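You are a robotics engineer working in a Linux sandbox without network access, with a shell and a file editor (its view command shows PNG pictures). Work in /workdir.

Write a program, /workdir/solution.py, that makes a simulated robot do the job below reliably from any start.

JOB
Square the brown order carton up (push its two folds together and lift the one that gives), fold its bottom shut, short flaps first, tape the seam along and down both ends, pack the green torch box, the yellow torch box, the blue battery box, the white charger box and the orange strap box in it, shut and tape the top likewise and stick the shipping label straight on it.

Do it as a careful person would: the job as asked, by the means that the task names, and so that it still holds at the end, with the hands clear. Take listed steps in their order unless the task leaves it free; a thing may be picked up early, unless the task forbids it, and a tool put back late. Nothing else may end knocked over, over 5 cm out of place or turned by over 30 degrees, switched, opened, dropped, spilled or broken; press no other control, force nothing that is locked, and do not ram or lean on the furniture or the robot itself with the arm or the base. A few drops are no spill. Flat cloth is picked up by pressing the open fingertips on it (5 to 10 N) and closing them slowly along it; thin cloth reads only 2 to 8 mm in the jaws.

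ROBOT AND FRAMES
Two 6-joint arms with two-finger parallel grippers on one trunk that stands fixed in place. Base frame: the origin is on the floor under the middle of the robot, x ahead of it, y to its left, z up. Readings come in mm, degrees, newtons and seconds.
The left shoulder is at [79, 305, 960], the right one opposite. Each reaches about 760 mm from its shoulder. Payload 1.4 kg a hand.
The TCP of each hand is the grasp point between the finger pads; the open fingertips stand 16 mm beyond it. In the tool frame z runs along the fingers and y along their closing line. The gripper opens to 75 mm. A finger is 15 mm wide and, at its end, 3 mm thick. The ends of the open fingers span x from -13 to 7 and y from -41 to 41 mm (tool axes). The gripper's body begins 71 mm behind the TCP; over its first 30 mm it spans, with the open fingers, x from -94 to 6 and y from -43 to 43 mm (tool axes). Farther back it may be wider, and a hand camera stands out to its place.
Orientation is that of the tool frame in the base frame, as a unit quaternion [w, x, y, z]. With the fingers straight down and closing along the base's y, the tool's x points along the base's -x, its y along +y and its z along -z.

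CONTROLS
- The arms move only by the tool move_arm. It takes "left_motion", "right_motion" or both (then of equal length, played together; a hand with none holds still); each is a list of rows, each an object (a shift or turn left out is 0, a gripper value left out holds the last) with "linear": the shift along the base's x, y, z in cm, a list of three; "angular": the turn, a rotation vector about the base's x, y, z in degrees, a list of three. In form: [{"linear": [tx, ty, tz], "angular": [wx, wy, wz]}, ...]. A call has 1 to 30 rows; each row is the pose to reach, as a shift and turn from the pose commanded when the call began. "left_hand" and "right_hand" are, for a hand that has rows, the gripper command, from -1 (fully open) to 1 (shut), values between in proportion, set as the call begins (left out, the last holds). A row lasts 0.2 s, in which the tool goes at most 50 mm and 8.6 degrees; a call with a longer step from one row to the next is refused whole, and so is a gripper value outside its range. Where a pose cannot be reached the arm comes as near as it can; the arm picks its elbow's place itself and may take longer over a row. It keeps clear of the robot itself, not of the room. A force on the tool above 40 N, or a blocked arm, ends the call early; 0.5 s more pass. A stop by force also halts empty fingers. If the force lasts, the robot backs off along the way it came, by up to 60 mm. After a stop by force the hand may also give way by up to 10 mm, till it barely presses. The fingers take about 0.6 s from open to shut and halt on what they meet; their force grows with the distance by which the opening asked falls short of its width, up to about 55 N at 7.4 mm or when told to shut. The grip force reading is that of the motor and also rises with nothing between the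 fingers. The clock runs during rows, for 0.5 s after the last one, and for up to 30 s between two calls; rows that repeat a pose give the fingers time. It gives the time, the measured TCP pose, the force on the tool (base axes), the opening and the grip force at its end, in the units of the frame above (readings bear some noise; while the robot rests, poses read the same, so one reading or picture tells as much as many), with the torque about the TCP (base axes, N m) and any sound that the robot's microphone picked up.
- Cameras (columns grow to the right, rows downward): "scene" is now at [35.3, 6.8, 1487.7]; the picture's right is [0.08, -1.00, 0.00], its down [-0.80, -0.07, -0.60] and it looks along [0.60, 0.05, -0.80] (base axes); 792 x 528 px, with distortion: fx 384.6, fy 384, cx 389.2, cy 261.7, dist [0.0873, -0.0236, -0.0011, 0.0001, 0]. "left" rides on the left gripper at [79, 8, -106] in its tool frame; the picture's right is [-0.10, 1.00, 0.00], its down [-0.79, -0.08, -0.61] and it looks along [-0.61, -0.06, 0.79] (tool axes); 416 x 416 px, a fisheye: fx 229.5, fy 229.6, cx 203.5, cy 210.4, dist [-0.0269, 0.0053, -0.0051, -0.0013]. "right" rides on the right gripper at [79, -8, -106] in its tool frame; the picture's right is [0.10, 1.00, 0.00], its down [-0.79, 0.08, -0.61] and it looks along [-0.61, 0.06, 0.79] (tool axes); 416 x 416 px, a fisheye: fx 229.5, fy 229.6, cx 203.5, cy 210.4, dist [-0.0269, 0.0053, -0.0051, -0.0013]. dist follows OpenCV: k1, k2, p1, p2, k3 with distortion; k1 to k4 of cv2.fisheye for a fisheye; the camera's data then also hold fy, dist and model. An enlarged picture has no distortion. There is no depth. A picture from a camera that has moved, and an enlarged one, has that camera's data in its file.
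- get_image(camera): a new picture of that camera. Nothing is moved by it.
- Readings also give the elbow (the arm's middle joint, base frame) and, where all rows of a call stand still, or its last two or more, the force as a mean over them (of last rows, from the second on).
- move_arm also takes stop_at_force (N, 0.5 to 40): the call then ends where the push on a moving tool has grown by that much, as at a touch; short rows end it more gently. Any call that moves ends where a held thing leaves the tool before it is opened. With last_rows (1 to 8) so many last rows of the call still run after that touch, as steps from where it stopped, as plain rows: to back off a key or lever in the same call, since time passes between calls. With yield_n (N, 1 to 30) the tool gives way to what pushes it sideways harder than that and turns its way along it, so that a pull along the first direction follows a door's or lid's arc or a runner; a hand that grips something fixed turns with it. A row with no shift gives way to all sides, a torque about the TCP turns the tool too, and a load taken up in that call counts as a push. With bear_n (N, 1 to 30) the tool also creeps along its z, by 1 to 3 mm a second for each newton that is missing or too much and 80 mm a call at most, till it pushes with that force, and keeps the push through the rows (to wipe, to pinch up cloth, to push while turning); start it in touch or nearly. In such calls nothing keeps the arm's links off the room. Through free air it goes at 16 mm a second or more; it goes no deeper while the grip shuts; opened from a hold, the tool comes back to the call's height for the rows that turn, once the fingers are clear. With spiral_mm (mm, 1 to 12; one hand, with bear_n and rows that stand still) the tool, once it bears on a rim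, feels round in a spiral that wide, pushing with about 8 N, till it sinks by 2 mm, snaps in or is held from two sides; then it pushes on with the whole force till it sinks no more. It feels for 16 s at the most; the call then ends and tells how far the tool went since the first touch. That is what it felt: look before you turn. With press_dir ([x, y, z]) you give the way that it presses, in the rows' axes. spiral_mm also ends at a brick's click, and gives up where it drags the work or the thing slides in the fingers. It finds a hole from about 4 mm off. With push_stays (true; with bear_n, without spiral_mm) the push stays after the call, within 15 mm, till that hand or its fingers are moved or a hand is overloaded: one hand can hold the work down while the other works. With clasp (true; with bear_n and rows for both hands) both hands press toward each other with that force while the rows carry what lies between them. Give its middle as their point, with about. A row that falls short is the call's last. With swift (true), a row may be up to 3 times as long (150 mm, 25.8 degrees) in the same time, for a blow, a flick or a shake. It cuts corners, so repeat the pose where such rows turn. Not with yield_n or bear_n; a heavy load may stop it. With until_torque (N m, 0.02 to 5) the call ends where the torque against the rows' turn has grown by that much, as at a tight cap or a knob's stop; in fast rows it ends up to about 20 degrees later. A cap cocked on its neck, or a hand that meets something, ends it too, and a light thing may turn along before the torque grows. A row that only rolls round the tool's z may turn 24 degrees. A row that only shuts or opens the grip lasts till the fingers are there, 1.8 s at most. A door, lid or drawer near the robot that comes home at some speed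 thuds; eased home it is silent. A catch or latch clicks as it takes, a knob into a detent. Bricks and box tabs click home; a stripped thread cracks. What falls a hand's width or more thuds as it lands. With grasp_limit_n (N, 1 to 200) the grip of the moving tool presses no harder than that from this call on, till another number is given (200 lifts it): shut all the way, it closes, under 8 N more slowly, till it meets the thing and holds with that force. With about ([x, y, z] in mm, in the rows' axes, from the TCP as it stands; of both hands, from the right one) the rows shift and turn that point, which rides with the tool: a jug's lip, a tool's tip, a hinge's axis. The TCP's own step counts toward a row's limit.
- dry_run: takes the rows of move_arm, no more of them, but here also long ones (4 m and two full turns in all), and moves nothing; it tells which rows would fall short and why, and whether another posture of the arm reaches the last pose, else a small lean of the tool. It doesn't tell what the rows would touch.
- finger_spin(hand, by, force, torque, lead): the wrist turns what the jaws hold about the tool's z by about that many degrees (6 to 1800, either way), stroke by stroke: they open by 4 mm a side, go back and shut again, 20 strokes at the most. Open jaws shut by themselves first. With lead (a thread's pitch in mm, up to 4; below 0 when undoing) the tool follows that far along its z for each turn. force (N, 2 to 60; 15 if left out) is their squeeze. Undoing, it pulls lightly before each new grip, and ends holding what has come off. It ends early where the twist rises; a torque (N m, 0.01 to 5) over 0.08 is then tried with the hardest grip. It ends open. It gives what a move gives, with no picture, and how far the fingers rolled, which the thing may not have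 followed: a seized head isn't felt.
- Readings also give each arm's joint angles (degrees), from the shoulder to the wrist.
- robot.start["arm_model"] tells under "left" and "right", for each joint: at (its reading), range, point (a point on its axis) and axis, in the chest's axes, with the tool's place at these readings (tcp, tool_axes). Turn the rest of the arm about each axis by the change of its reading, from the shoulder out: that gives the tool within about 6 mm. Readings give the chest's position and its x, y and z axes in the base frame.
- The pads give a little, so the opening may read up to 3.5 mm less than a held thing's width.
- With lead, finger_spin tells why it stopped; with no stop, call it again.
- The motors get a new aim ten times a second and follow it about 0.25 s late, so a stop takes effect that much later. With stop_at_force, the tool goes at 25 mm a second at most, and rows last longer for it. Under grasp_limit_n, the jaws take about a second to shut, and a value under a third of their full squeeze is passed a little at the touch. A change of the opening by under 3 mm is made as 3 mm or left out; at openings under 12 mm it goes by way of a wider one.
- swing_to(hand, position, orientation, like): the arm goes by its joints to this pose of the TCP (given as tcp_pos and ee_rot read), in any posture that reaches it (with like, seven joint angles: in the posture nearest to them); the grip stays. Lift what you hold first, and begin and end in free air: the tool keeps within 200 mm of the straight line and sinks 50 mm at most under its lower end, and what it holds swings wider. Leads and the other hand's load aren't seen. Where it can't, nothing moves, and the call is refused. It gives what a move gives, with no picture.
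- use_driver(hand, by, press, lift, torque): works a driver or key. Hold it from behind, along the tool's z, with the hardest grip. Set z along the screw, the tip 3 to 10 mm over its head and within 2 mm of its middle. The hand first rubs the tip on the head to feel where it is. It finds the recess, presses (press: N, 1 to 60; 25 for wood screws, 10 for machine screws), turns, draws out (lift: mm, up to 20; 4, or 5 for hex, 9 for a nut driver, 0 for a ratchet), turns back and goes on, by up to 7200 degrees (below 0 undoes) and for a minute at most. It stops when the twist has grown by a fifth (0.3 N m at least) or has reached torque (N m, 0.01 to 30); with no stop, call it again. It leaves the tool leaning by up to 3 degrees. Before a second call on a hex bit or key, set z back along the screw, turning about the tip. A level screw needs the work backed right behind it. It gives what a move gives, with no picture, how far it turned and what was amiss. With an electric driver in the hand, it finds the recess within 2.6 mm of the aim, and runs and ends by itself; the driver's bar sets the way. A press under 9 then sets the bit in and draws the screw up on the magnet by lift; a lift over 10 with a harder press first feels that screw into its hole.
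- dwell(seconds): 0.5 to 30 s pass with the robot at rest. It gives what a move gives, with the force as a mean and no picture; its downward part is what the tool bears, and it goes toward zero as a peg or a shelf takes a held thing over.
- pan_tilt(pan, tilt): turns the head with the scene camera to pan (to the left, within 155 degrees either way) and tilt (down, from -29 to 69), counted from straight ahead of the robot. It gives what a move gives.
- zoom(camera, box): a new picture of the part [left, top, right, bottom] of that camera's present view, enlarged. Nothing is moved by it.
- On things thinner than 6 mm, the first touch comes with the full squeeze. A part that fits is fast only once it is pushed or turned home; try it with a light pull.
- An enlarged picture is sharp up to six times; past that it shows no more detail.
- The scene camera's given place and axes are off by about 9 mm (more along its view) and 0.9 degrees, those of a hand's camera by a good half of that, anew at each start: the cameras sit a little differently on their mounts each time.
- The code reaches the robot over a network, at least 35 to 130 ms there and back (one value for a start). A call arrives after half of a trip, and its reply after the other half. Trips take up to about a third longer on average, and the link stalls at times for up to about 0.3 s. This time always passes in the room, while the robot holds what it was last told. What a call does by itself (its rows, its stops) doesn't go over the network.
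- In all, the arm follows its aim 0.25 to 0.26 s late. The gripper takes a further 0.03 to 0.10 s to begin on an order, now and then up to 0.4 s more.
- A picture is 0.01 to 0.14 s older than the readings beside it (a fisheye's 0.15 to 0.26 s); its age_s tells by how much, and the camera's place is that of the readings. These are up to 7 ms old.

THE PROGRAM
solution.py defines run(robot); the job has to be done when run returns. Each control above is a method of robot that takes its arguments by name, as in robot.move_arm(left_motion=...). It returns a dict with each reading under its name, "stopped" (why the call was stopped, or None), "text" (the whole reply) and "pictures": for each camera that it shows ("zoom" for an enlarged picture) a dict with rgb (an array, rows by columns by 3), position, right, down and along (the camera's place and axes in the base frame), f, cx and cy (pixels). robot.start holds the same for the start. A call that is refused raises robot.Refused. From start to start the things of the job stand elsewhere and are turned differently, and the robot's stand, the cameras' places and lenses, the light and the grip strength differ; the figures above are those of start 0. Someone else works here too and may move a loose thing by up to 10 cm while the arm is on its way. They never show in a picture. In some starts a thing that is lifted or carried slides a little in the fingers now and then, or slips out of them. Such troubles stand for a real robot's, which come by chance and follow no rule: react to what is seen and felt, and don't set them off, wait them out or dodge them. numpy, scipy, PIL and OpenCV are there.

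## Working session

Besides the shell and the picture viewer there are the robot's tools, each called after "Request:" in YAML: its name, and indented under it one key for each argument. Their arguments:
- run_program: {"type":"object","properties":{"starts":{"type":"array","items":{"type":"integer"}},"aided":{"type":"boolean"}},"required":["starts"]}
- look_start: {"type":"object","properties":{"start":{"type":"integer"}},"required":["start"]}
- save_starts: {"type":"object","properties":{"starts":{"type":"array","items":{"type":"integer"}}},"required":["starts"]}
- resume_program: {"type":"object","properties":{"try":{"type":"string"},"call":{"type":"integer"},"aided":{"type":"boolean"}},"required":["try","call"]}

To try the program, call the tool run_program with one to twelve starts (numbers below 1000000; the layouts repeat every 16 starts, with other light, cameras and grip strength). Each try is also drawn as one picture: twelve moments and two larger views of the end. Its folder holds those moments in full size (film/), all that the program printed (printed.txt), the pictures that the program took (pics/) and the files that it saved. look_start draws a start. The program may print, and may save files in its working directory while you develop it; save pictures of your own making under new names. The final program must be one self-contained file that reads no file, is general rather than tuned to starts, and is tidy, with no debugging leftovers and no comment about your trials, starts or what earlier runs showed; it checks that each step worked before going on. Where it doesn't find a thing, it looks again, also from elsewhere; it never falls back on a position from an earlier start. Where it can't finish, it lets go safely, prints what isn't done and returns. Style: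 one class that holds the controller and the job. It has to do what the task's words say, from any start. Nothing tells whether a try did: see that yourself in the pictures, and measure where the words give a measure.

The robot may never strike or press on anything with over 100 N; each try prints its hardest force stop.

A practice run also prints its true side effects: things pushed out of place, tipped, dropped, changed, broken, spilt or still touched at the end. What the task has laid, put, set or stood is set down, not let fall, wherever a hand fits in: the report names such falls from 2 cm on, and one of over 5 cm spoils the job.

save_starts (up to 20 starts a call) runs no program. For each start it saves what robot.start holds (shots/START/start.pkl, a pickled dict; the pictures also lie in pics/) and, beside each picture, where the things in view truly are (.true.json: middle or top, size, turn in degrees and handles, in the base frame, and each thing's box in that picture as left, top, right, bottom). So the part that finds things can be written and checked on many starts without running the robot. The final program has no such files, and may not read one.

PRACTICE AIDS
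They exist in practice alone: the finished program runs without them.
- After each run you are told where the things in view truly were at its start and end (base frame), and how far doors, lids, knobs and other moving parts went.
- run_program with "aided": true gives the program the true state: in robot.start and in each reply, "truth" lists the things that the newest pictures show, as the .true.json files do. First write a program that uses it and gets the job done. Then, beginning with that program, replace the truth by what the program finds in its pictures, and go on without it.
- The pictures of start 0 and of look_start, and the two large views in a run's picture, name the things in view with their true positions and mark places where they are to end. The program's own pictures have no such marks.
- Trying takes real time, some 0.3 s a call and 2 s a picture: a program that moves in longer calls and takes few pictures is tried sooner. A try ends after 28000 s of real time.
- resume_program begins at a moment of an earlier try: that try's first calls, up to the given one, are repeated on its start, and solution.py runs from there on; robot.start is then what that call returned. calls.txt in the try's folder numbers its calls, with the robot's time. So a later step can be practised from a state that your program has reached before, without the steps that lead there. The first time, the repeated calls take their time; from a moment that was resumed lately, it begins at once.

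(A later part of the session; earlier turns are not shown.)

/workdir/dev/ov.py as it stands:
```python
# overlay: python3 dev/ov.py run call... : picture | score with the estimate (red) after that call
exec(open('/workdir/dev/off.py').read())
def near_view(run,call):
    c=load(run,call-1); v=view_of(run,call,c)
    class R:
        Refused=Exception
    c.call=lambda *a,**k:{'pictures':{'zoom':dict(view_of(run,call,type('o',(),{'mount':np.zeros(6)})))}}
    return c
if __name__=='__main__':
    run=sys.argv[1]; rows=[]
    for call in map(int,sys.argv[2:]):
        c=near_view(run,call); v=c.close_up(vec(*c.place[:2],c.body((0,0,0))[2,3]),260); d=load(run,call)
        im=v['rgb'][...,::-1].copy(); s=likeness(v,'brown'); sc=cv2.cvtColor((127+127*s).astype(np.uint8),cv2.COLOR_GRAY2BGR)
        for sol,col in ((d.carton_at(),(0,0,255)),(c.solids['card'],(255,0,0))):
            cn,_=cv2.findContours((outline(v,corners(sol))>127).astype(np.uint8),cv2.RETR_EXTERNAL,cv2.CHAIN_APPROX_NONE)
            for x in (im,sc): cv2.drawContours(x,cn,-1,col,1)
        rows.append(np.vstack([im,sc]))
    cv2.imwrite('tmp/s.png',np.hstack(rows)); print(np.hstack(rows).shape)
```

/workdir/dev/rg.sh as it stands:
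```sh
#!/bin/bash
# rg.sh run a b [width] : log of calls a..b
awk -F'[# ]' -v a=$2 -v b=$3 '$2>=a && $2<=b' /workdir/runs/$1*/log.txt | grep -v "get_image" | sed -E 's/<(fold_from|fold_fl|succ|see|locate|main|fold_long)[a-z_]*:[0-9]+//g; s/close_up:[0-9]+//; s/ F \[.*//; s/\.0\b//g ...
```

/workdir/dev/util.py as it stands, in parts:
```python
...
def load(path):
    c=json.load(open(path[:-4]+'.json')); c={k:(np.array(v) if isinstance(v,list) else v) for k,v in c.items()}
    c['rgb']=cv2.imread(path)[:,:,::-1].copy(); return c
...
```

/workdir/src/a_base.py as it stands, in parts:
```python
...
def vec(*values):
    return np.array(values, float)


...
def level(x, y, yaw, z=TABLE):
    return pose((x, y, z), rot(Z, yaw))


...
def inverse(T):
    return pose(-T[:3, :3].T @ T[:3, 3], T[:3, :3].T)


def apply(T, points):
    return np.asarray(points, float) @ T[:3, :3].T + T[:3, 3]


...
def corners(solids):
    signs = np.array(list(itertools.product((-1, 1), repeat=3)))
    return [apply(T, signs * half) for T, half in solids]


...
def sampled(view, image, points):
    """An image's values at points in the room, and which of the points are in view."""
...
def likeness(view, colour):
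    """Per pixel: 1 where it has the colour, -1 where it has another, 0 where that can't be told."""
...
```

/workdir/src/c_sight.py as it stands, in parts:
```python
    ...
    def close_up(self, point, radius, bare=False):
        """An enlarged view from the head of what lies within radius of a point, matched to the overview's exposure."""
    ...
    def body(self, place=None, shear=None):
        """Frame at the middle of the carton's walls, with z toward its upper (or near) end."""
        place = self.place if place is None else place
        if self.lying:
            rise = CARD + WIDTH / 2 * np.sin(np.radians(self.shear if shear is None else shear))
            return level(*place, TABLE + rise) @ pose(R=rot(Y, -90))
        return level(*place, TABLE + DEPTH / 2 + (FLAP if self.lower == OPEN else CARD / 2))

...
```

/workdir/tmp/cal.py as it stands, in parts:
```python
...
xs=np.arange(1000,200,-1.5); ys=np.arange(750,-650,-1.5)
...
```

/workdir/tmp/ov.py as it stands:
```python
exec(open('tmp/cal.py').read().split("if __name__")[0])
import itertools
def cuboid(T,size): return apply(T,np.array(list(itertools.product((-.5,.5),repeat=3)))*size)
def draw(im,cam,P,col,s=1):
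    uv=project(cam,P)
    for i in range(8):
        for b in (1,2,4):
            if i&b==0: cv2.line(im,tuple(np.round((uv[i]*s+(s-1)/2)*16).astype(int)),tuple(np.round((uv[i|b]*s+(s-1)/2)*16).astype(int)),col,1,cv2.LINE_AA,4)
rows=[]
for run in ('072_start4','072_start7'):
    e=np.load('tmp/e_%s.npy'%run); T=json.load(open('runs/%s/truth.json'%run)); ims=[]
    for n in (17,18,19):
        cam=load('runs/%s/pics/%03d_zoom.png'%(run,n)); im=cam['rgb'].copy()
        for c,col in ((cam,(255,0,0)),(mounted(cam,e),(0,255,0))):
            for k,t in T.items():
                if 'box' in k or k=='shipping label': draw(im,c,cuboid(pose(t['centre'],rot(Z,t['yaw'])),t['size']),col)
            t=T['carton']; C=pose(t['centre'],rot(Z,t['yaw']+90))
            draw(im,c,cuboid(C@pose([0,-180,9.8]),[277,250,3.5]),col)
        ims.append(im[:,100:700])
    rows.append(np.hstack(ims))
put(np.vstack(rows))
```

View /workdir/tmp/s.png

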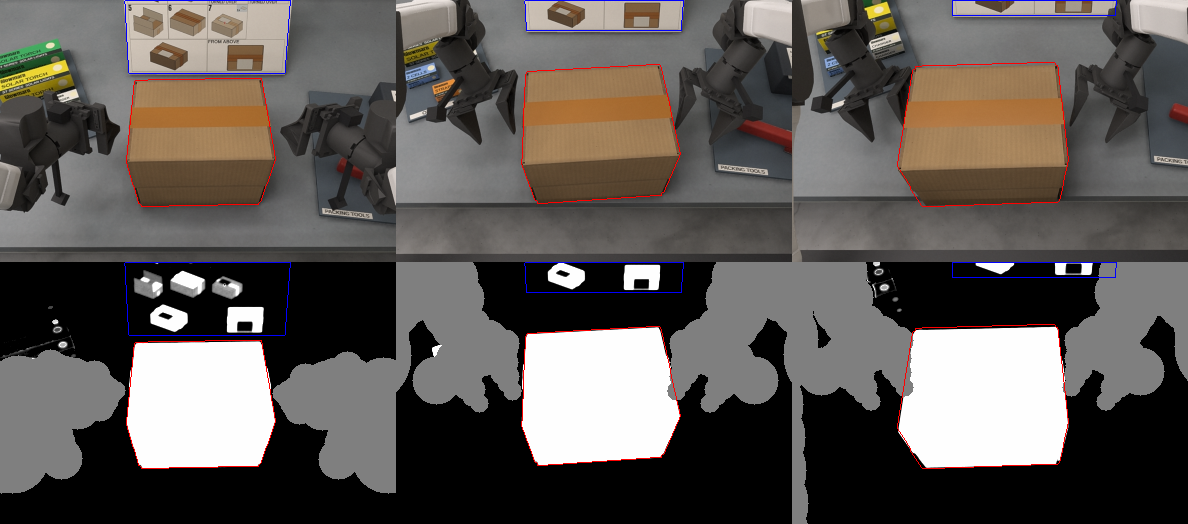

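```bash
cd /workdir; for s in 176 178 179 182; do grep -n -E "STEP [3-8] " runs/162_start$s/log.txt | cut -c1-60 | tr '\n' ' '; echo; done; grep -n "^[A-Z_, ]* = " src/a_base.py | cut -c1-220; sed -n '/^def chroma/,/^def outline/p' src/a_base.py
```

```text
106:#77 STEP 3 stand it bottom up t=125 140:#97 STEP 4 fold the bottom shut t=165 223:#151 STEP 5 tape the bottom t=272 318:#210 STEP 6 tip it over t=435 333:#219 STEP 7 stand it upright t=460 348:#228 STEP 8 pack the green box t=484 420:#286 STEP 8 pack the green box t=609 
111:#78 STEP 3 stand it bottom up t=130 144:#98 STEP 4 fold the bottom shut t=168 255:#171 STEP 5 tape the bottom t=290 351:#229 STEP 6 tip it over t=447 366:#238 STEP 7 stand it upright t=472 395:#255 STEP 8 pack the green box t=512 
110:#78 STEP 3 stand it bottom up t=124 160:#108 STEP 4 fold the bottom shut t=185 249:#166 STEP 5 tape the bottom t=292 345:#223 STEP 6 tip it over t=447 360:#232 STEP 7 stand it upright t=471 375:#241 STEP 8 pack the green box t=495 
137:#101 STEP 3 stand it bottom up t=195 175:#134 STEP 3 stand it bottom up t=243 219:#161 STEP 4 fold the bottom shut t=313 317:#223 STEP 5 tape the bottom t=422 412:#282 STEP 6 tip it over t=580 427:#291 STEP 7 stand it upright t=604 442:#300 STEP 8 pack the green box t=627 
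16:X, Y, Z = np.eye(3)
17:TABLE = 740.0
18:BOARD_TOP = TABLE + 8.0
21:HANDS = ('left', 'right')
22:SIDE = {'left': 1.0, 'right': -1.0}
23:OTHER = {'left': 'right', 'right': 'left'}
24:LEFT_SHOULDER = np.array([60.0, 300.0, 960.0])
25:JOINT_LOW = np.array([-148.0, -88.0, 2.0, -88.0, 2.0, -118.0])
26:JOINT_HIGH = np.array([173.0, 118.0, 175.0, 88.0, 178.0, 118.0])
27:JOINT_STIFFNESS = np.array([80.0, 80.0, 80.0, 10.0, 10.0, 10.0])  # N m per radian
28:PARKED = np.array([-75.0, 0.0, 88.0, 80.0, 90.0, -20.0])
29:ALOFT = np.array([-25.0, -10.0, 55.0, 60.0, 90.0, 0.0])
30:WRIST_TO_TCP = np.array([44.0, 0.0, 166.3])
31:FULL_OPENING = 75.0
32:LOAD_SAG = {'left': 10.0, 'right': 38.0}  # how far a box, and the tape gun, hang below their commanded places
33:LONGEST_LAG = 100.0  # an arm that stays much farther behind its command counts as blocked
36:LENGTH, WIDTH, DEPTH, FLAP, CARD = 250.0, 180.0, 96.5, 90.0, 3.5
37:OPEN, SHUT = (0.0,) * 4, (90.0,) * 4  # angles of the near, far, left and right flap
38:SPLAYED, BENT, HALF_SHUT = (-2.0, -2.0, 0.0, 0.0), (-2.0, -2.0, 40.0, 40.0), (55.0, 55.0, 85.0, 85.0)
39:ASTRIDE_SEAM = 60.0  # the jaws' opening with a finger on each long flap
41:GOODS = {'green': (172.0, 56.0, 56.0), 'yellow': (172.0, 56.0, 56.0), 'blue': (72.0, 40.0, 22.0),
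43:TORCHES, SMALL_GOODS = ('green', 'yellow'), ('blue', 'white', 'orange')
44:BOX_SQUEEZE = 14.0  # a full squeeze would crush a box
47:LABEL_SIZE = (114.0, 76.0)
48:LABEL_HEIGHT = BOARD_TOP + 75.0
49:PINCH_DEPTH = 14.0
50:FLAT = ((-57, 0), (57, 0))
51:LANDED = ((-57, 9), (-35, 3), (-5, 0), (57, 0))
52:LANDING = ((-56, 29), (-22, 15), (18, 4), (55, 0))
55:GUN_HEIGHT = BOARD_TOP + 29.0
56:GUN_WEIGHT = 4.5
57:GUN_CENTROID = np.array([12.0, 0.0, 0.0])
58:ROLLER = np.array([141.5, -50.5, 0.0])
59:AT_WALL = LENGTH / 2 + CARD + 12.0  # how far the roller's axis is from the carton's middle on an end wall
60:TAIL = 64.0  # how far the roller goes down an end wall
61:HIGH_SLANT, LOW_SLANT = 14.0, 7.0  # grips for the carton standing on its flaps, and on its bottom
63:OUTLINE_GAIN = 8.0  # a drawn outline is a little fat: as if the flat carton were this much nearer
66:COLOURS = {
117:    T = np.zeros(np.broadcast_shapes(p.shape[:-1], R.shape[:-2]) + (4, 4))
197:DOWN = frame(-Z, -X)
198:LINK_BEADS = (strung(((0, 0, 0), (0, 0, 264), 38)),
202:UPPER_BEADS = len(LINK_BEADS[0]) + 8  # upper arm and elbow: these stay clear of the bench
203:TRUNK = [solid(pose(), (-110, 0, 900), (280, 400, 1400)), solid(pose(), (0, 0, 435), (330, 560, 870))]
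224:    T = np.asarray(T)
225:    R = T[..., :3, :3]
228:    M = rot(Z, -np.degrees(yaw)) @ R
270:        P = forward(hand, q)
334:    R = rot(Z, slew) @ rot(Y, tilt) @ rot(X, -lean) @ frame(-X, -Z)
367:GUN_BEADS = strung(((-140, -17, 0), (-20, -17, 0), 17), ((35, 8.5, 0), (35, 8.5, 0), 56), ((70, -30, 0), (118, -40, 0), 30),
def chroma(view):
    """Per pixel: red against blue, green against both, and brightness, all logarithmic."""
    red, green, blue = np.moveaxis(np.log(view['rgb'].astype(np.float32) + 4), -1, 0)
    return cv2.GaussianBlur(np.dstack([red - blue, green - (red + blue) / 2, (red + green + blue) / 3]), (0, 0), 0.6)


def table_tint(view):
    """The commonest greyish chroma on the table plane."""
    values, seen = sampled(view, cv2.blur(chroma(view), (3, 3)), table_grid(8.0)[:-15])
    values = values[seen & (np.abs(values[..., 0]) < 0.35) & (np.abs(values[..., 1]) < 0.12) & (values[..., 2] > 4.3)]
    trials = np.arange(-0.35, 0.35, 0.005)
    near = np.abs(values[:, :1] - trials) < 0.025
    return np.median(values[near[:, near.sum(0).argmax()], :2], 0)


def table_light(values, tint, unhidden):
    """The brightness that the bare table top has near each pixel, leaving out shadows and the floor."""
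    bare = (np.linalg.norm(values[..., :2] - tint, axis=-1) < 0.055) & (values[..., 2] > 4.2)
    bare = cv2.erode(bare * unhidden, np.ones((3, 3)))
    usual = np.median(values[bare > 0, 2])
    for _ in range(3):
        total, weight = (cv2.GaussianBlur(image, (0, 0), 35) for image in ((values[..., 2] - usual) * bare, bare))
        light = usual + total / (weight + 0.003)
        bare = bare * (values[..., 2] > light - 0.1)
    return light


def tones(values, tint, light):
    """Hue, saturation and brightness of each pixel, relative to the table top's tint and light."""
    warm, green = np.moveaxis(values[..., :2] - tint, -1, 0)
    brightness = values[..., 2] + (4 * (values[..., 2] - 5.5)).clip(0)  # what reads as full white is brighter still
    return (np.degrees(np.arctan2(green, warm)) + 90) % 360 - 90, np.hypot(warm, green), brightness - light


def likeness(view, colour):
    """Per pixel: 1 where it has the colour, -1 where it has another, 0 where that can't be told."""
    _, saturation, light = view['tones']
    score = np.ones_like(light)
    for values, (low, high), soft in zip(view['tones'], COLOURS[colour], (3, min(0.12, abs(COLOURS[colour][1][0]) / 2), 0.1)):
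        score = np.minimum(score, np.minimum(values - low, high - values) / soft)
    score = score.clip(-1, 1)
    if colour == 'slate':
        score[(score < 0) & ((saturation > 0.1) | (light < -0.7) | (light > 0.25))] = 0
    elif colour not in ('brown', 'red'):
        score = cv2.morphologyEx(score, cv2.MORPH_CLOSE, np.ones((view['print'],) * 2))
    return score * view['unhidden']


def in_large_patch(view, mask, area):
    """Per pixel: whether it belongs to a patch of the mask that covers more than an area on the table."""
    _, labels, stats, middles = cv2.connectedComponentsWithStats(mask.astype(np.uint8))
    depths = (on_plane(view, middles, TABLE) - view['position']) @ view['along']
    return mask & (stats[:, cv2.CC_STAT_AREA] * (depths / view['f']) ** 2 > area)[labels]


def box_scores(view, colour):
    """Scores for the layers of box_layers."""
    score, dark, pale = likeness(view, colour), likeness(view, 'dark'), likeness(view, 'white').clip(0)
    if 'pale ' + colour in COLOURS:
        score = np.maximum(score, likeness(view, 'pale ' + colour))
    if colour == 'blue':
        score[in_large_patch(view, np.maximum(score, likeness(view, 'deep blue')) > 0, 6000)] = -1
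    shaded = -0.3 * dark - 0.4 * pale if colour == 'white' else 0.7 * score.clip(0)
    return [np.maximum(score, 0.5 * (dark.clip(0) + pale - 1.2 * view['unhidden'])), 0.5 * (dark.clip(0) - score.clip(0)), shaded]


def outline(view, parts):
```

```bash
cd /workdir; sed -n 64,85p src/a_base.py; sed -n '/^def outline/,$p' src/a_base.py; sed -n '/^def carton_solids/,/^def /p' src/a_base.py; grep -n "def tape_shows" -A16 src/e_tape.py; grep -n "def rim" -A4 src/*.py; python3 dev/picn.py 4 300 162_start176:97,210,219,228 162_start178:98,229,238,255 162_start179:108,223,232,241
```

```text
# Ranges of hue, saturation and brightness relative to the table top
COLOURS = {
    'brown': ((-9, 20), (0.29, 1.8), (-3, 3)),
    'red': ((-40, -8), (0.6, 9), (-3, 3)),
    'green': ((85, 150), (0.3, 9), (-3, 3)),
    'yellow': ((16, 45), (0.55, 9), (-3, 3)),
    'orange': ((-6, 16), (0.65, 9), (-3, 3)),
    'pale orange': ((-10, 16), (0.14, 0.8), (0.1, 3)),
    'tape': ((-4, 20), (0.85, 9), (-3, 3)),
    'blue': ((165, 215), (0.24, 0.6), (-0.7, 3)),
    'pale blue': ((135, 215), (0.11, 0.6), (0.02, 3)),
    'deep blue': ((165, 215), (0.5, 9), (-3, 3)),
    'white': ((-999, 999), (-1, 0.27), (0.15, 3)),
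    'dark': ((-999, 999), (-1, 0.4), (-9, -0.55)),
    'slate': ((140, 220), (0.06, 0.24), (-0.95, -0.05)),
}


# ---------------------------------------------------------------- geometry

def vec(*values):
def outline(view, parts):
    """The picture's area that convex parts, each given by its points, cover together."""
    cover = np.zeros(view['rgb'].shape[:2], np.uint8)
    for points in parts:
        hull = cv2.convexHull(np.round(16 * project(view, points).clip(-2000, 3000)).astype(np.int32))
        cv2.fillConvexPoly(cover, hull, 255, cv2.LINE_AA, 4)
    return cover


def agreement(view, scores, layers):
    """How well a model fits: 1 if its colour fills its first layer and nothing around it, 0 or less if it doesn't."""
    insides = [outline(view, parts) > 127 for parts in layers]
    whole = np.any(insides, 0).astype(np.uint8)
    ring = cv2.dilate(whole, np.ones((11, 11))) > cv2.dilate(whole, np.ones((5, 5)))
    values = scores[0][insides[0]]
    return 1.15 * values.sum() / (np.abs(values).sum() + 0.15 * len(values) + 1) - 2 * scores[0][ring].clip(0).sum() / (ring.sum() + 1)


def covered(view, scores, layers):
    return sum(outline(view, parts).ravel() @ score.ravel() for parts, score in zip(layers, scores)) / 255


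def in_sight(view, layers):
    """The share of a model's first layer that nothing of the robot hides."""
    cover = outline(view, layers[0])
    return (cover * view['unhidden']).sum() / (cover.sum() + 1)


def fitted(view, scores, model, guess, steps, rounds=2):
    """The parameters near guess at which the layers of model(*parameters) cover the best-scoring pixels."""
    steps, move = np.asarray(steps, float), np.zeros(len(steps))
    for size in (1.0, -0.4)[:rounds]:
        simplex = move + size * np.vstack([np.zeros(len(steps)), np.eye(len(steps))])
        move = minimize(lambda move: 0.5 * move @ move - covered(view, scores, model(*(guess + move * steps))), move,
                        method='Nelder-Mead', options=dict(initial_simplex=simplex, xatol=0.03, fatol=1e9, maxfev=500)).x
    return guess + move * steps


def patches(view, score, height, size):
    """Middles of the largest patches of a colour over the table, joined across gaps of a given size."""
    joined = cv2.morphologyEx((score > 0.3).astype(np.uint8), cv2.MORPH_CLOSE, np.ones((size, size)))
    _, _, stats, middles = cv2.connectedComponentsWithStats(joined)
    order = 1 + np.argsort(-stats[1:, cv2.CC_STAT_AREA])
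    points = on_plane(view, middles[order[stats[order, cv2.CC_STAT_AREA] > 25]], height)
    return points[(points[:, 0] > 120) & (points[:, 0] < 1000) & (np.abs(points[:, 1]) < 800)][:10]


def carton_solids(body, shear, upper, lower):
    """Walls and flaps. body is at the middle of the walls, with z along the tube and y along its length."""
    across, along = WIDTH / 2 * np.sin(np.radians(shear)), WIDTH / 2 * np.cos(np.radians(shear))
    walls = ((level(-across, along, 180, 0), LENGTH, DEPTH), (level(across, -along, 0, 0), LENGTH, DEPTH),
             (level(0, LENGTH / 2, shear, 0), WIDTH, DEPTH - 8), (level(0, -LENGTH / 2, shear + 180, 0), WIDTH, DEPTH - 8))
    solids = []
    for (wall, span, depth), up, down in zip(walls, upper, lower):
        wall = body @ wall @ pose((CARD / 2, 0, 0))
        solids.append(solid(wall, (0, 0, 0), (CARD, span + CARD, depth)))
        for end, angle in ((1, up), (-1, down)):
            hinge = wall @ pose((0, 0, end * depth / 2), rot(Y, -end * angle))
            solids.append(solid(hinge, (0, 0, end * FLAP / 2), (CARD, span - 3, FLAP)))
    return solids


def on_flap(angle, reach, off=5.0):
257:    def tape_shows(self):
258-        """Whether tape is seen on the seam from end to end."""
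259-        view = self.close_up(self.rim()[:3, 3], 170)
260-        return (self.top_values(view, likeness(view, 'tape'), np.linspace(-6, 6, 5), np.arange(-116, 117, 2)).mean(1) > 0).all()
261-
262-    def tape_seam(self):
263-        """Up the right end, along the seam and down the left end. The left hand holds the flaps until the tape does."""
264-        self.hold_flaps()
265-        self.take_gun(HIGH_SLANT if self.lower == OPEN else LOW_SLANT)
266-        self.tape_right_end()
267-        self.tape_along((-85, 12, (-5, 0, 0)), (22, 12, (0, 0, 0)))
268-
269-        T = self.tool('left')
270-        self.holding_flaps = False
271-        self.go(left=[T, shifted(T, (0, 10, 25)), shifted(T, (0, 60, 55))], step=14, grip={'left': ASTRIDE_SEAM + 6})
272-        self.travel(left=ALOFT, grip={'left': 0})
273-        attitude, _ = self.plan_left_end()
src/d_flaps.py:3:    def rim(self):
src/d_flaps.py-4-        """Frame at the middle of the creases of the upper flaps."""
src/d_flaps.py-5-        return self.body() @ pose(Z * DEPTH / 2)
src/d_flaps.py-6-
src/d_flaps.py-7-    def work_place(self):
```

View /workdir/tmp/s.png

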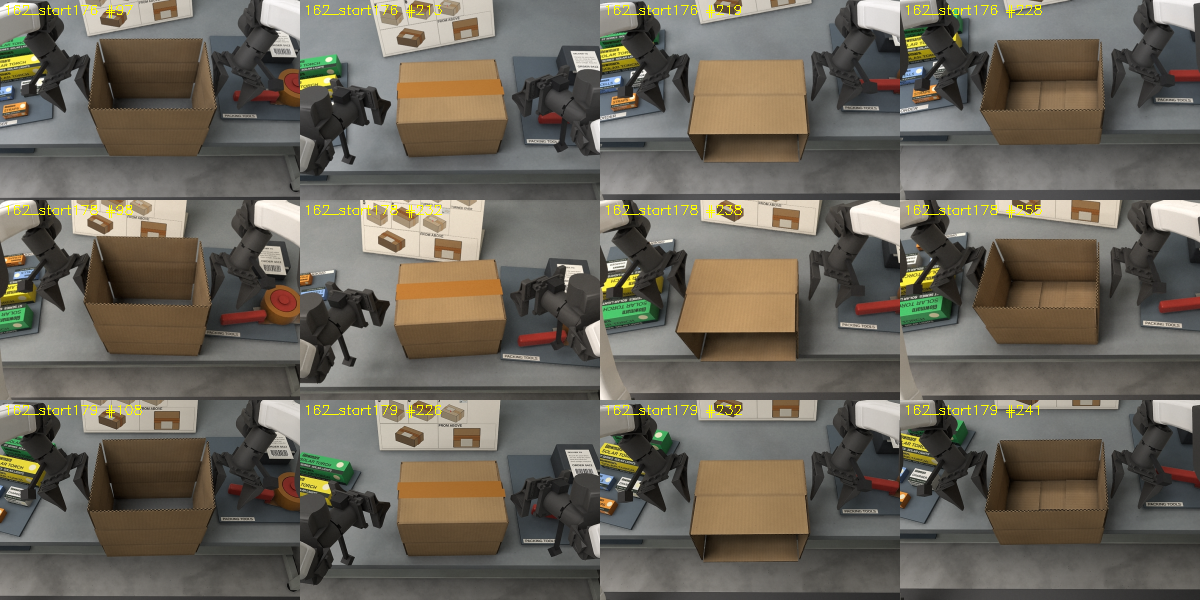

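```bash
cd /workdir; grep -n "def top_values" -A6 src/*.py; grep -n "def sampled" -A10 src/a_base.py; for r in 160 161 162; do ls -d runs/${r}_*/pics 2>/dev/null | wc -l; done; cat > tmp/post.py <<'E'
exec(open('/workdir/dev/ov.py').read().split("if __name__")[0])
import glob
for d in sorted(glob.glob('/workdir/runs/162_*')):
    run=d.split('/')[-1]; out=[]
    steps={}
    for l in open(d+'/log.txt'):
        m=re.match(r'#(\d+) STEP (\d+)',l)
        if m: steps.setdefault(int(m[2]),int(m[1]))
    sees=[int(m[1]) for l in open(d+'/log.txt') for m in [re.match(r'#(\d+) see_carton',l)] if m]
    for label,call in (('tubeL',min(s for s in sees if s>steps[3])),('tubeS',steps[4]),('botup',min(s for s in sees if s>steps[6])),('lying',steps[7]),('upr',steps[8])):
        try:
            c=near_view(run,call); v=c.close_up(vec(*c.place[:2],c.body((0,0,0))[2,3]),260); e=load(run,call)
        except Exception as ex: out.append(label+' ?'); continue
        mid=np.vstack(corners(e.solids['carton'])); 
        F=level(*e.place); P=apply(inverse(F),mid); x0=(P[:,0].max()+P[:,0].min())/2
        def grid(xs,ys,z): return apply(F,np.stack(np.broadcast_arrays(x0+xs[:,None],ys[None],z),-1))
        g=grid(np.arange(-65,66,5.),np.arange(-90,91,5.),185.)
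        b=sampled(v,v['tones'][2],g)[0]; t=sampled(v,likeness(v,'tape'),g)[0]
        out.append('%s b%.2f %.2f %.2f t%.2f'%(label,*np.percentile(b,(10,50,90)),(t>0).mean(1).max()))
    print(run[-3:],' | '.join(out))
E
python3 tmp/post.py
```

```text
src/d_flaps.py:78:    def top_values(self, view, image, xs, ys):
src/d_flaps.py-79-        """An image's values on a grid in the plane of the shut flaps."""
src/d_flaps.py-80-        xs, ys = np.meshgrid(xs, ys)
src/d_flaps.py-81-        return sampled(view, image, apply(self.rim(), np.stack([xs, ys, np.full(xs.shape, CARD / 2)], -1)))[0]
src/d_flaps.py-82-
src/d_flaps.py-83-    def fold_far_flap(self):
src/d_flaps.py-84-        """It is down once its half of the opening looks as brown and bright as the near flap: the inside is darker."""
458:def sampled(view, image, points):
459-    """An image's values at points in the room, and which of the points are in view."""
460-    pixels = project(view, points).astype(np.float32)
461-    rays = points - view['position']
462-    seen = (rays @ view['along'] > 0.5 * np.linalg.norm(rays, axis=-1)) & (pixels > 12).all(-1)
463-    seen &= (pixels < np.array(image.shape[1::-1]) - 12).all(-1)
464-    return cv2.remap(image, pixels[..., 0], pixels[..., 1], cv2.INTER_CUBIC, borderMode=cv2.BORDER_REPLICATE), seen
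465-
466-
467-def mounting_error(views):
468-    """The head camera's mounting error that makes its views of the table agree with one another."""
0
0
12
176 tubeL b-0.21 -0.07 -0.02 t0.00 | tubeS b-1.33 -0.82 -0.46 t0.03 | botup b-0.21 -0.03 0.04 t1.00 | lying b-0.06 0.01 0.03 t0.00 | upr b-1.24 -0.60 -0.31 t0.14
178 tubeL b-0.24 -0.08 -0.01 t0.00 | tubeS b-1.41 -0.76 -0.42 t0.14 | botup b-0.21 -0.03 0.05 t1.00 | lying b-0.11 -0.02 0.02 t0.00 | upr b-1.27 -0.66 -0.38 t0.22
179 tubeL b-0.23 -0.09 -0.01 t0.03 | tubeS b-1.39 -0.86 -0.52 t0.11 | botup b-0.23 -0.03 0.02 t1.00 | lying b-0.09 -0.03 -0.00 t0.00 | upr b-1.27 -0.63 -0.33 t0.16
180 tubeL b-0.22 -0.06 0.02 t0.03 | tubeS b-1.28 -0.81 -0.47 t0.00 | botup b-0.21 -0.02 0.05 t1.00 | lying b-0.22 -0.05 -0.01 t1.00 | upr b-0.19 -0.08 -0.02 t1.00
182 tubeL b-0.24 -0.03 0.07 t0.03 | tubeS b-1.24 -0.79 -0.46 t0.00 | botup b-0.27 -0.08 -0.04 t1.00 | lying b-0.06 -0.03 -0.01 t0.00 | upr b-1.03 -0.56 -0.21 t0.08
184 tubeL b-0.06 0.05 0.09 t0.00 | tubeS b-1.15 -0.68 -0.26 t0.03 | botup b-0.16 0.05 0.10 t1.00 | lying b0.06 0.11 0.14 t0.00 | upr b-1.05 -0.42 -0.15 t0.08
185 tubeL b-0.19 -0.06 0.01 t0.03 | tubeS b-1.13 -0.70 -0.35 t0.00 | botup b-0.22 -0.04 0.02 t1.00 | lying b0.00 0.05 0.09 t0.00 | upr b-0.98 -0.51 -0.17 t0.08
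187 tubeL b-0.22 -0.09 -0.02 t0.00 | tubeS b-1.36 -0.81 -0.45 t0.08 | botup b-0.22 -0.03 0.03 t1.00 | lying b-0.11 -0.04 0.00 t0.00 | upr b-1.26 -0.64 -0.32 t0.16
188 tubeL b-0.20 -0.07 -0.01 t0.03 | tubeS b-1.14 -0.72 -0.42 t0.00 | botup b-0.22 -0.03 0.03 t1.00 | lying b-0.03 0.02 0.05 t0.00 | upr b-0.94 -0.51 -0.15 t0.05
189 tubeL b-0.17 -0.06 -0.02 t0.00 | tubeS b-1.34 -0.80 -0.40 t0.05 | botup b-0.21 -0.03 0.04 t1.00 | lying b-0.01 0.03 0.10 t0.00 | upr b-1.25 -0.60 -0.26 t0.11
190 tubeL b-0.18 -0.06 -0.01 t0.03 | tubeS b-1.13 -0.72 -0.39 t0.00 | botup b-0.22 -0.04 0.03 t1.00 | lying b-0.03 0.02 0.05 t0.00 | upr b-0.92 -0.50 -0.14 t0.08
191 tubeL b-0.16 -0.05 -0.02 t0.00 | tubeS b-1.18 -0.69 -0.36 t0.00 | botup b-0.25 -0.05 0.14 t1.00 | lying b-0.05 0.09 0.13 t0.00 | upr b-1.22 -0.63 -0.22 t0.08
```

```bash
cd /workdir; bash dev/rg.sh 162_start182 62 161 150 | grep -v "travel:839"; python3 dev/picn.py 4 300 162_start182:74,84,100,110,122,129,133,140
```

```text
#62 feel_down:765<pop:1178 l p 373.2 221.6 760.9 lag -0.5 2.5 -3.9
#62 feel_down:765<pop:1178 r p 476.3 -233.2 766. lag -0.5 1.2 -3.2
#63 feel_down:765<pop:1178 l p 373.3 222.1 760.6 lag -0.6 2. -6.6
#63 feel_down:765<pop:1178 r p 475.9 -232.7 762.6 lag -0.2 0.7 -2.8
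#64 feel_down:765<pop:1178 r p 475.6 -232. 759.9 lag 0.2 -0. -3.1
#65 feel_down:765<pop:1178 r p 475.6 -232.3 759.7 lag 0.2 0.3 -5.9
#66 squeeze:1170<pop:1180 l p 380.3 204.8 766.2 lag 17.4 -32.9 12.3
#66 squeeze:1170<pop:1180 r p 470.5 -211.2 760. lag -14.1 32.5 -0.2
#67 squeeze:1170<pop:1181 l p 380. 205.9 766.1 lag 15.8 -28.7 10.4
#67 squeeze:1170<pop:1181 r p 467.7 -205.9 809.3 lag -7.5 36.3 4. 
#68 squeeze:1170<pop:1182 l p 384.2 179.7 766.2 lag -3.2 -31.3 7.8
#68 squeeze:1170<pop:1182 r p 464.6 -237.9 809.8 lag -4.3 34.2 -0.5
#69 squeeze:1170<pop:1184 l p 385.4 175.8 767.6 lag 8.5 -71.7 43. 
#69 squeeze:1170<pop:1184 r p 460.5 -230.9 809.2 lag -25.3 82.5 -3.2
#70 squeeze:1170<pop:1185 l p 384.4 179.2 765.7 lag -4.7 -26.2 5.5
#70 squeeze:1170<pop:1185 r p 457.9 -211.1 858.4 lag -3.7 32.6 0.5
#71 zoom 407 53 742 -79 0 kbf 0 ktf 0 ftf 0 lbf 0 ltf 0 lw 35.4 rbf -0
#71 see_tube 423.8 -21.2 11.1 35.1 None
#72 ! square_up:1215 stopped in row 30 left hand: the force on the tool passed its limit at 40 N the readings are from after the stop; the commanded p
#74 Trouble stopped in row 30 left hand: the force on the tool passed its limit at 40 N the readings are from after the stop; the commanded pose is no
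#75 back_off:848<let_go:2164 l p 391.1 104.6 850.4 lag -1. 0.3 3. 
#76 back_off:848<let_go:2164 r p 410.9 -174.1 925.1 lag 0.4 1.6 -0.7
#79 STEP 2 square the carton up t=118
#80 zoom 411 -75 742 -86 0 kbf 0 rbf -0
#80 see_tube 418.7 -150.7 3.9 32.1 None
#83 square_up:1212 l p 405.2 74.8 769.4 lag -1.9 1.8 -2.1
#83 square_up:1212 r p 436.4 -372.3 849. lag -1. -0.8 -1.6
#85 square_up:1215 l p 408.8 49. 763.4 lag 0.4 -5. 6.3
#85 square_up:1215 r p 415.4 -117.7 878.8 lag 1.1 16.4 -5. 
#87 square_up:1218 l p 409.8 91. 821.6 lag 0.4 0.4 3. 
#87 square_up:1218 r p 414.7 -305.6 920.9 lag -0.6 -1. 0.6
#88 zoom 413 -103 742 -87 0 kbf 0 lbf 0 ltf 0 lw 80.3 rbf -0 rtf -0 
#88 see_tube 415.8 -118.8 3. 81.7 err 1.8 -0.8 0.1 -0.2 80.3
#88 Trouble the carton is not square square_up:1222
#89 back_off:848<let_go:2164 l p 409.6 90.8 821. lag 0.2 0.2 0.6
#90 back_off:848<let_go:2164 r p 413.8 -305.2 927.7 lag 1. -0.4 3.2
#93 STEP 2 square the carton up t=163
#94 zoom 413 -103 742 -87 0 rbf -0
#94 see_tube 416. -118.8 2.9 81.5 None
#97 square_up:1212 l p 405.4 46.8 766.9 lag 2.2 0.9 -0.6
#97 square_up:1212 r p 429.2 -281.1 924.3 lag -0.1 0.7 -2.9
#98 square_up:1215 l p 409.3 48.6 764.8 lag -0.1 -4.5 4.9
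#98 square_up:1215 r p 413.3 -115.9 879. lag 3.2 14.6 -5.1
#100 square_up:1218 l p 408.3 91.8 821.3 lag 1.9 -0.4 3.3
#100 square_up:1218 r p 413.9 -307.5 921.5 lag 0.2 0.9 -0. 
#101 zoom 415 -112 742 -87 0 lbf 0 ltf 0 lw 89.8 rbf -0 rtf -0 
#101 see_tube 417.8 -114.2 2.8 90.6 err 2.3 -1.7 -0.5 0.3 89.8
#101 STEP 3 stand it bottom up t=195
#102 zoom 415 -112 742 -87 0 lbf 0 ltf 0 lw 89.6 rbf -0 rtf -0 
#102 see_tube 418. -114.4 2.6 90.5 err 2.5 -1.4 -0.5 0.2 89.6
#105 zoom 415 -112 742 -87 0 ktf 0 lbf 0 ltf 0 lw 89.6 rbf -0 rtf -0 
#105 see_carton 417.5 -113.7 2.9 90.6 err 2. -0.7 -0.5 0.4 89.6
#106 feel_down:760<gauge_droop:1243 l p 414.6 29.5 960.9 lag -1.5 -0.7 -2.1
#106 feel_down:760<gauge_droop:1243 r p 425.9 -256. 960.2 lag 1.6 0.2 -1.4
#107 feel_down:765<gauge_droop:1243 l p 413.7 30.1 952.7 lag -0.6 -1.3 -1.9
#107 feel_down:765<gauge_droop:1243 r p 427.9 -256. 953.1 lag -0.4 0.2 -2.4
#108 feel_down:765<gauge_droop:1243 l p 415.3 28.6 948.1 lag -2.2 0.2 -5.5
#108 feel_down:765<gauge_droop:1243 r p 427.8 -255.4 943.4 lag -0.3 -0.5 -0.6
#109 feel_down:765<gauge_droop:1243 l p 416.4 26.4 945.6 lag -3.4 2.5 -11.3
#109 feel_down:765<gauge_droop:1243 r p 429.8 -256.5 939.6 lag -2.4 0.7 -5. 
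#110 feel_down:765<gauge_droop:1243 r p 432.1 -256.4 935.2 lag -4.8 0.6 -8.8
#111 gauge_droop:1245<turn_carton:1310 l p 409.2 108. 916.2 lag -0.1 -1.4 -0.8
#111 gauge_droop:1245<turn_carton:1310 r p 432.2 -334.4 907. lag -0.7 0.7 -1.8
#114 zoom 415 -112 742 -87 0 lbf 0 ltf 0 lw 78.4 rbf -0 rtf -0 
#115 zoom <guesses:925 415 -112 742 -87 0 lbf 0 ltf 0 lw 78.4 rbf -0 rtf -0 
#116 zoom 415 -112 742 -87 0 lbf 0 ltf 0 lw 78.4 rbf -0 rtf -0 
#118 zoom 415 -112 742 -87 0 lbf 0 ltf 0 lw 78.5 rbf -0 rtf -0 
#123 zoom 415 -112 742 -87 0 lbf 0 ltf 0 lw 78.5 rbf -0 rtf -0 
#124 zoom 415 -112 742 -87 0 lbf 0 ltf 0 lw 78.5 rbf -0 rtf -0 
#129 zoom 415 -112 742 -87 0 lbf 0 ltf 0 lw 78.6 rbf -0 rtf -0 
#129 Trouble the carton is not to be seen locate:946<reach_for:1152<carry_carton:1282<turn_carton:1316
#130 back_off:848<let_go:2164 l p 408.8 91.5 869.7 lag 0.8 0.7 1. 
#131 back_off:848<let_go:2164 r p 411.9 -322.2 860.7 lag -0.8 -0.2 1.1
#134 STEP 3 stand it bottom up t=243
#135 zoom 415 -112 742 -87 0 rbf -0
#135 see_tube 418.3 -130.1 2.3 80.3 None
#138 square_up:1212<turn_carton:1309 l p 411. 38.1 768.4 lag 0.6 0.1 -2.1
#138 square_up:1212<turn_carton:1309 r p 429.3 -292.6 923.7 lag 0.2 -0.8 -2.1
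#139 square_up:1215<turn_carton:1309 l p 407.7 48. 762.9 lag 1.5 -3.9 6.9
#139 square_up:1215<turn_carton:1309 r p 414. -115.2 878.7 lag 2.5 13.8 -4.8
#141 square_up:1218<turn_carton:1309 l p 409. 92.6 821.7 lag 1.3 -1.2 3. 
#141 square_up:1218<turn_carton:1309 r p 414. -307.2 921.3 lag -0. 0.6 0.2
#142 zoom 416 -117 742 -87 0 lbf 0 ltf 0.1 lw 94.8 rbf -0 rtf -0 
#142 see_tube 419.1 -110.3 2.5 95.5 err 2.6 -1.3 -0.4 0 94.8
#145 zoom 416 -117 742 -87 0 kbf 0 ktf 0 ltf 0.1 lw 94.7 rbf -0 rtf -0 
#145 see_carton 418.5 -109.5 2.9 95.4 err 2. -0.5 -0.4 0.4 94.7
#146 feel_down:760<gauge_droop:1243 l p 414. 32.7 973.4 lag 0. 0.2 -1.4
#146 feel_down:760<gauge_droop:1243 r p 428.5 -251.3 962.5 lag 0. -0.3 -0.7
#147 feel_down:765<gauge_droop:1243 l p 413.7 32.8 965.6 lag 0.3 0.1 -1.6
#147 feel_down:765<gauge_droop:1243 r p 427.3 -251.3 955. lag 1.2 -0.3 -1.2
#148 feel_down:765<gauge_droop:1243 l p 413.1 32.6 957.3 lag 0.9 0.3 -1.3
#148 feel_down:765<gauge_droop:1243 r p 428.4 -251.2 946.8 lag 0.1 -0.4 -1. 
#149 feel_down:765<gauge_droop:1243 l p 413.6 32.6 949. lag 0.4 0.3 -1. 
#149 feel_down:765<gauge_droop:1243 r p 429.1 -250.4 940.1 lag -0.6 -1.3 -2.3
#150 feel_down:765<gauge_droop:1243 l p 416.1 30.6 947.6 lag -2.2 2.4 -8. 
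#150 feel_down:765<gauge_droop:1243 r p 432.9 -251. 940. lag -4.5 -0.7 -10.6
#151 feel_down:765<gauge_droop:1243 l p 418.5 28.7 947. lag -4.7 4.3 -15.7
#152 gauge_droop:1245<turn_carton:1310 l p 410.3 108.7 917.8 lag -0.3 2.1 -0.9
#152 gauge_droop:1245<turn_carton:1310 r p 433.2 -328.5 909.3 lag -0.7 -1. 0.6
#155 zoom 416 -117 742 -87 0 lbf 0 ltf 0.1 lw 94.6 rbf -0 rtf -0 
#155 see_carton 418.9 -110.2 2.6 94.8 err 2.4 -0.7 -0.3 0.1 94.6
#156 carry_carton:1284<turn_carton:1316 l p 415.6 55.3 856.7 lag -5.3 -28.5 17.5
#156 carry_carton:1284<turn_carton:1316 r p 428.2 -278.4 842.9 lag -11.3 25.1 0.1
#158 carry_carton:1285<turn_carton:1316 l p 384.7 167.7 876.9 lag 0.8 -21.2 6.7
#158 carry_carton:1285<turn_carton:1316 r p 388.1 -167.1 874.9 lag -2.8 20.6 8.1
#159 carry_carton:1286<turn_carton:1316 l p 384.1 168.5 872.3 lag 0.9 -8.8 4.7
#159 carry_carton:1286<turn_carton:1316 r p 386.2 -168.4 870.6 lag -1.3 8.6 5.8
#160 carry_carton:1287<turn_carton:1316 l p 383.7 197.1 884. lag 1.5 1.4 2.7
#160 carry_carton:1287<turn_carton:1316 r p 384.3 -196.3 882.8 lag 0.8 -2.2 3.3
#161 zoom 290 7 879 -88 90 fbf 0.1 lbf 0 ltf 0.1 lw 84.7 rbf -0 rtf -0 
#161 see_carton 386.2 1.6 2.3 84.8 err 4.2 -0.9 -0.8 0.1 84.7
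#161 STEP 4 fold the bottom shut t=313
```

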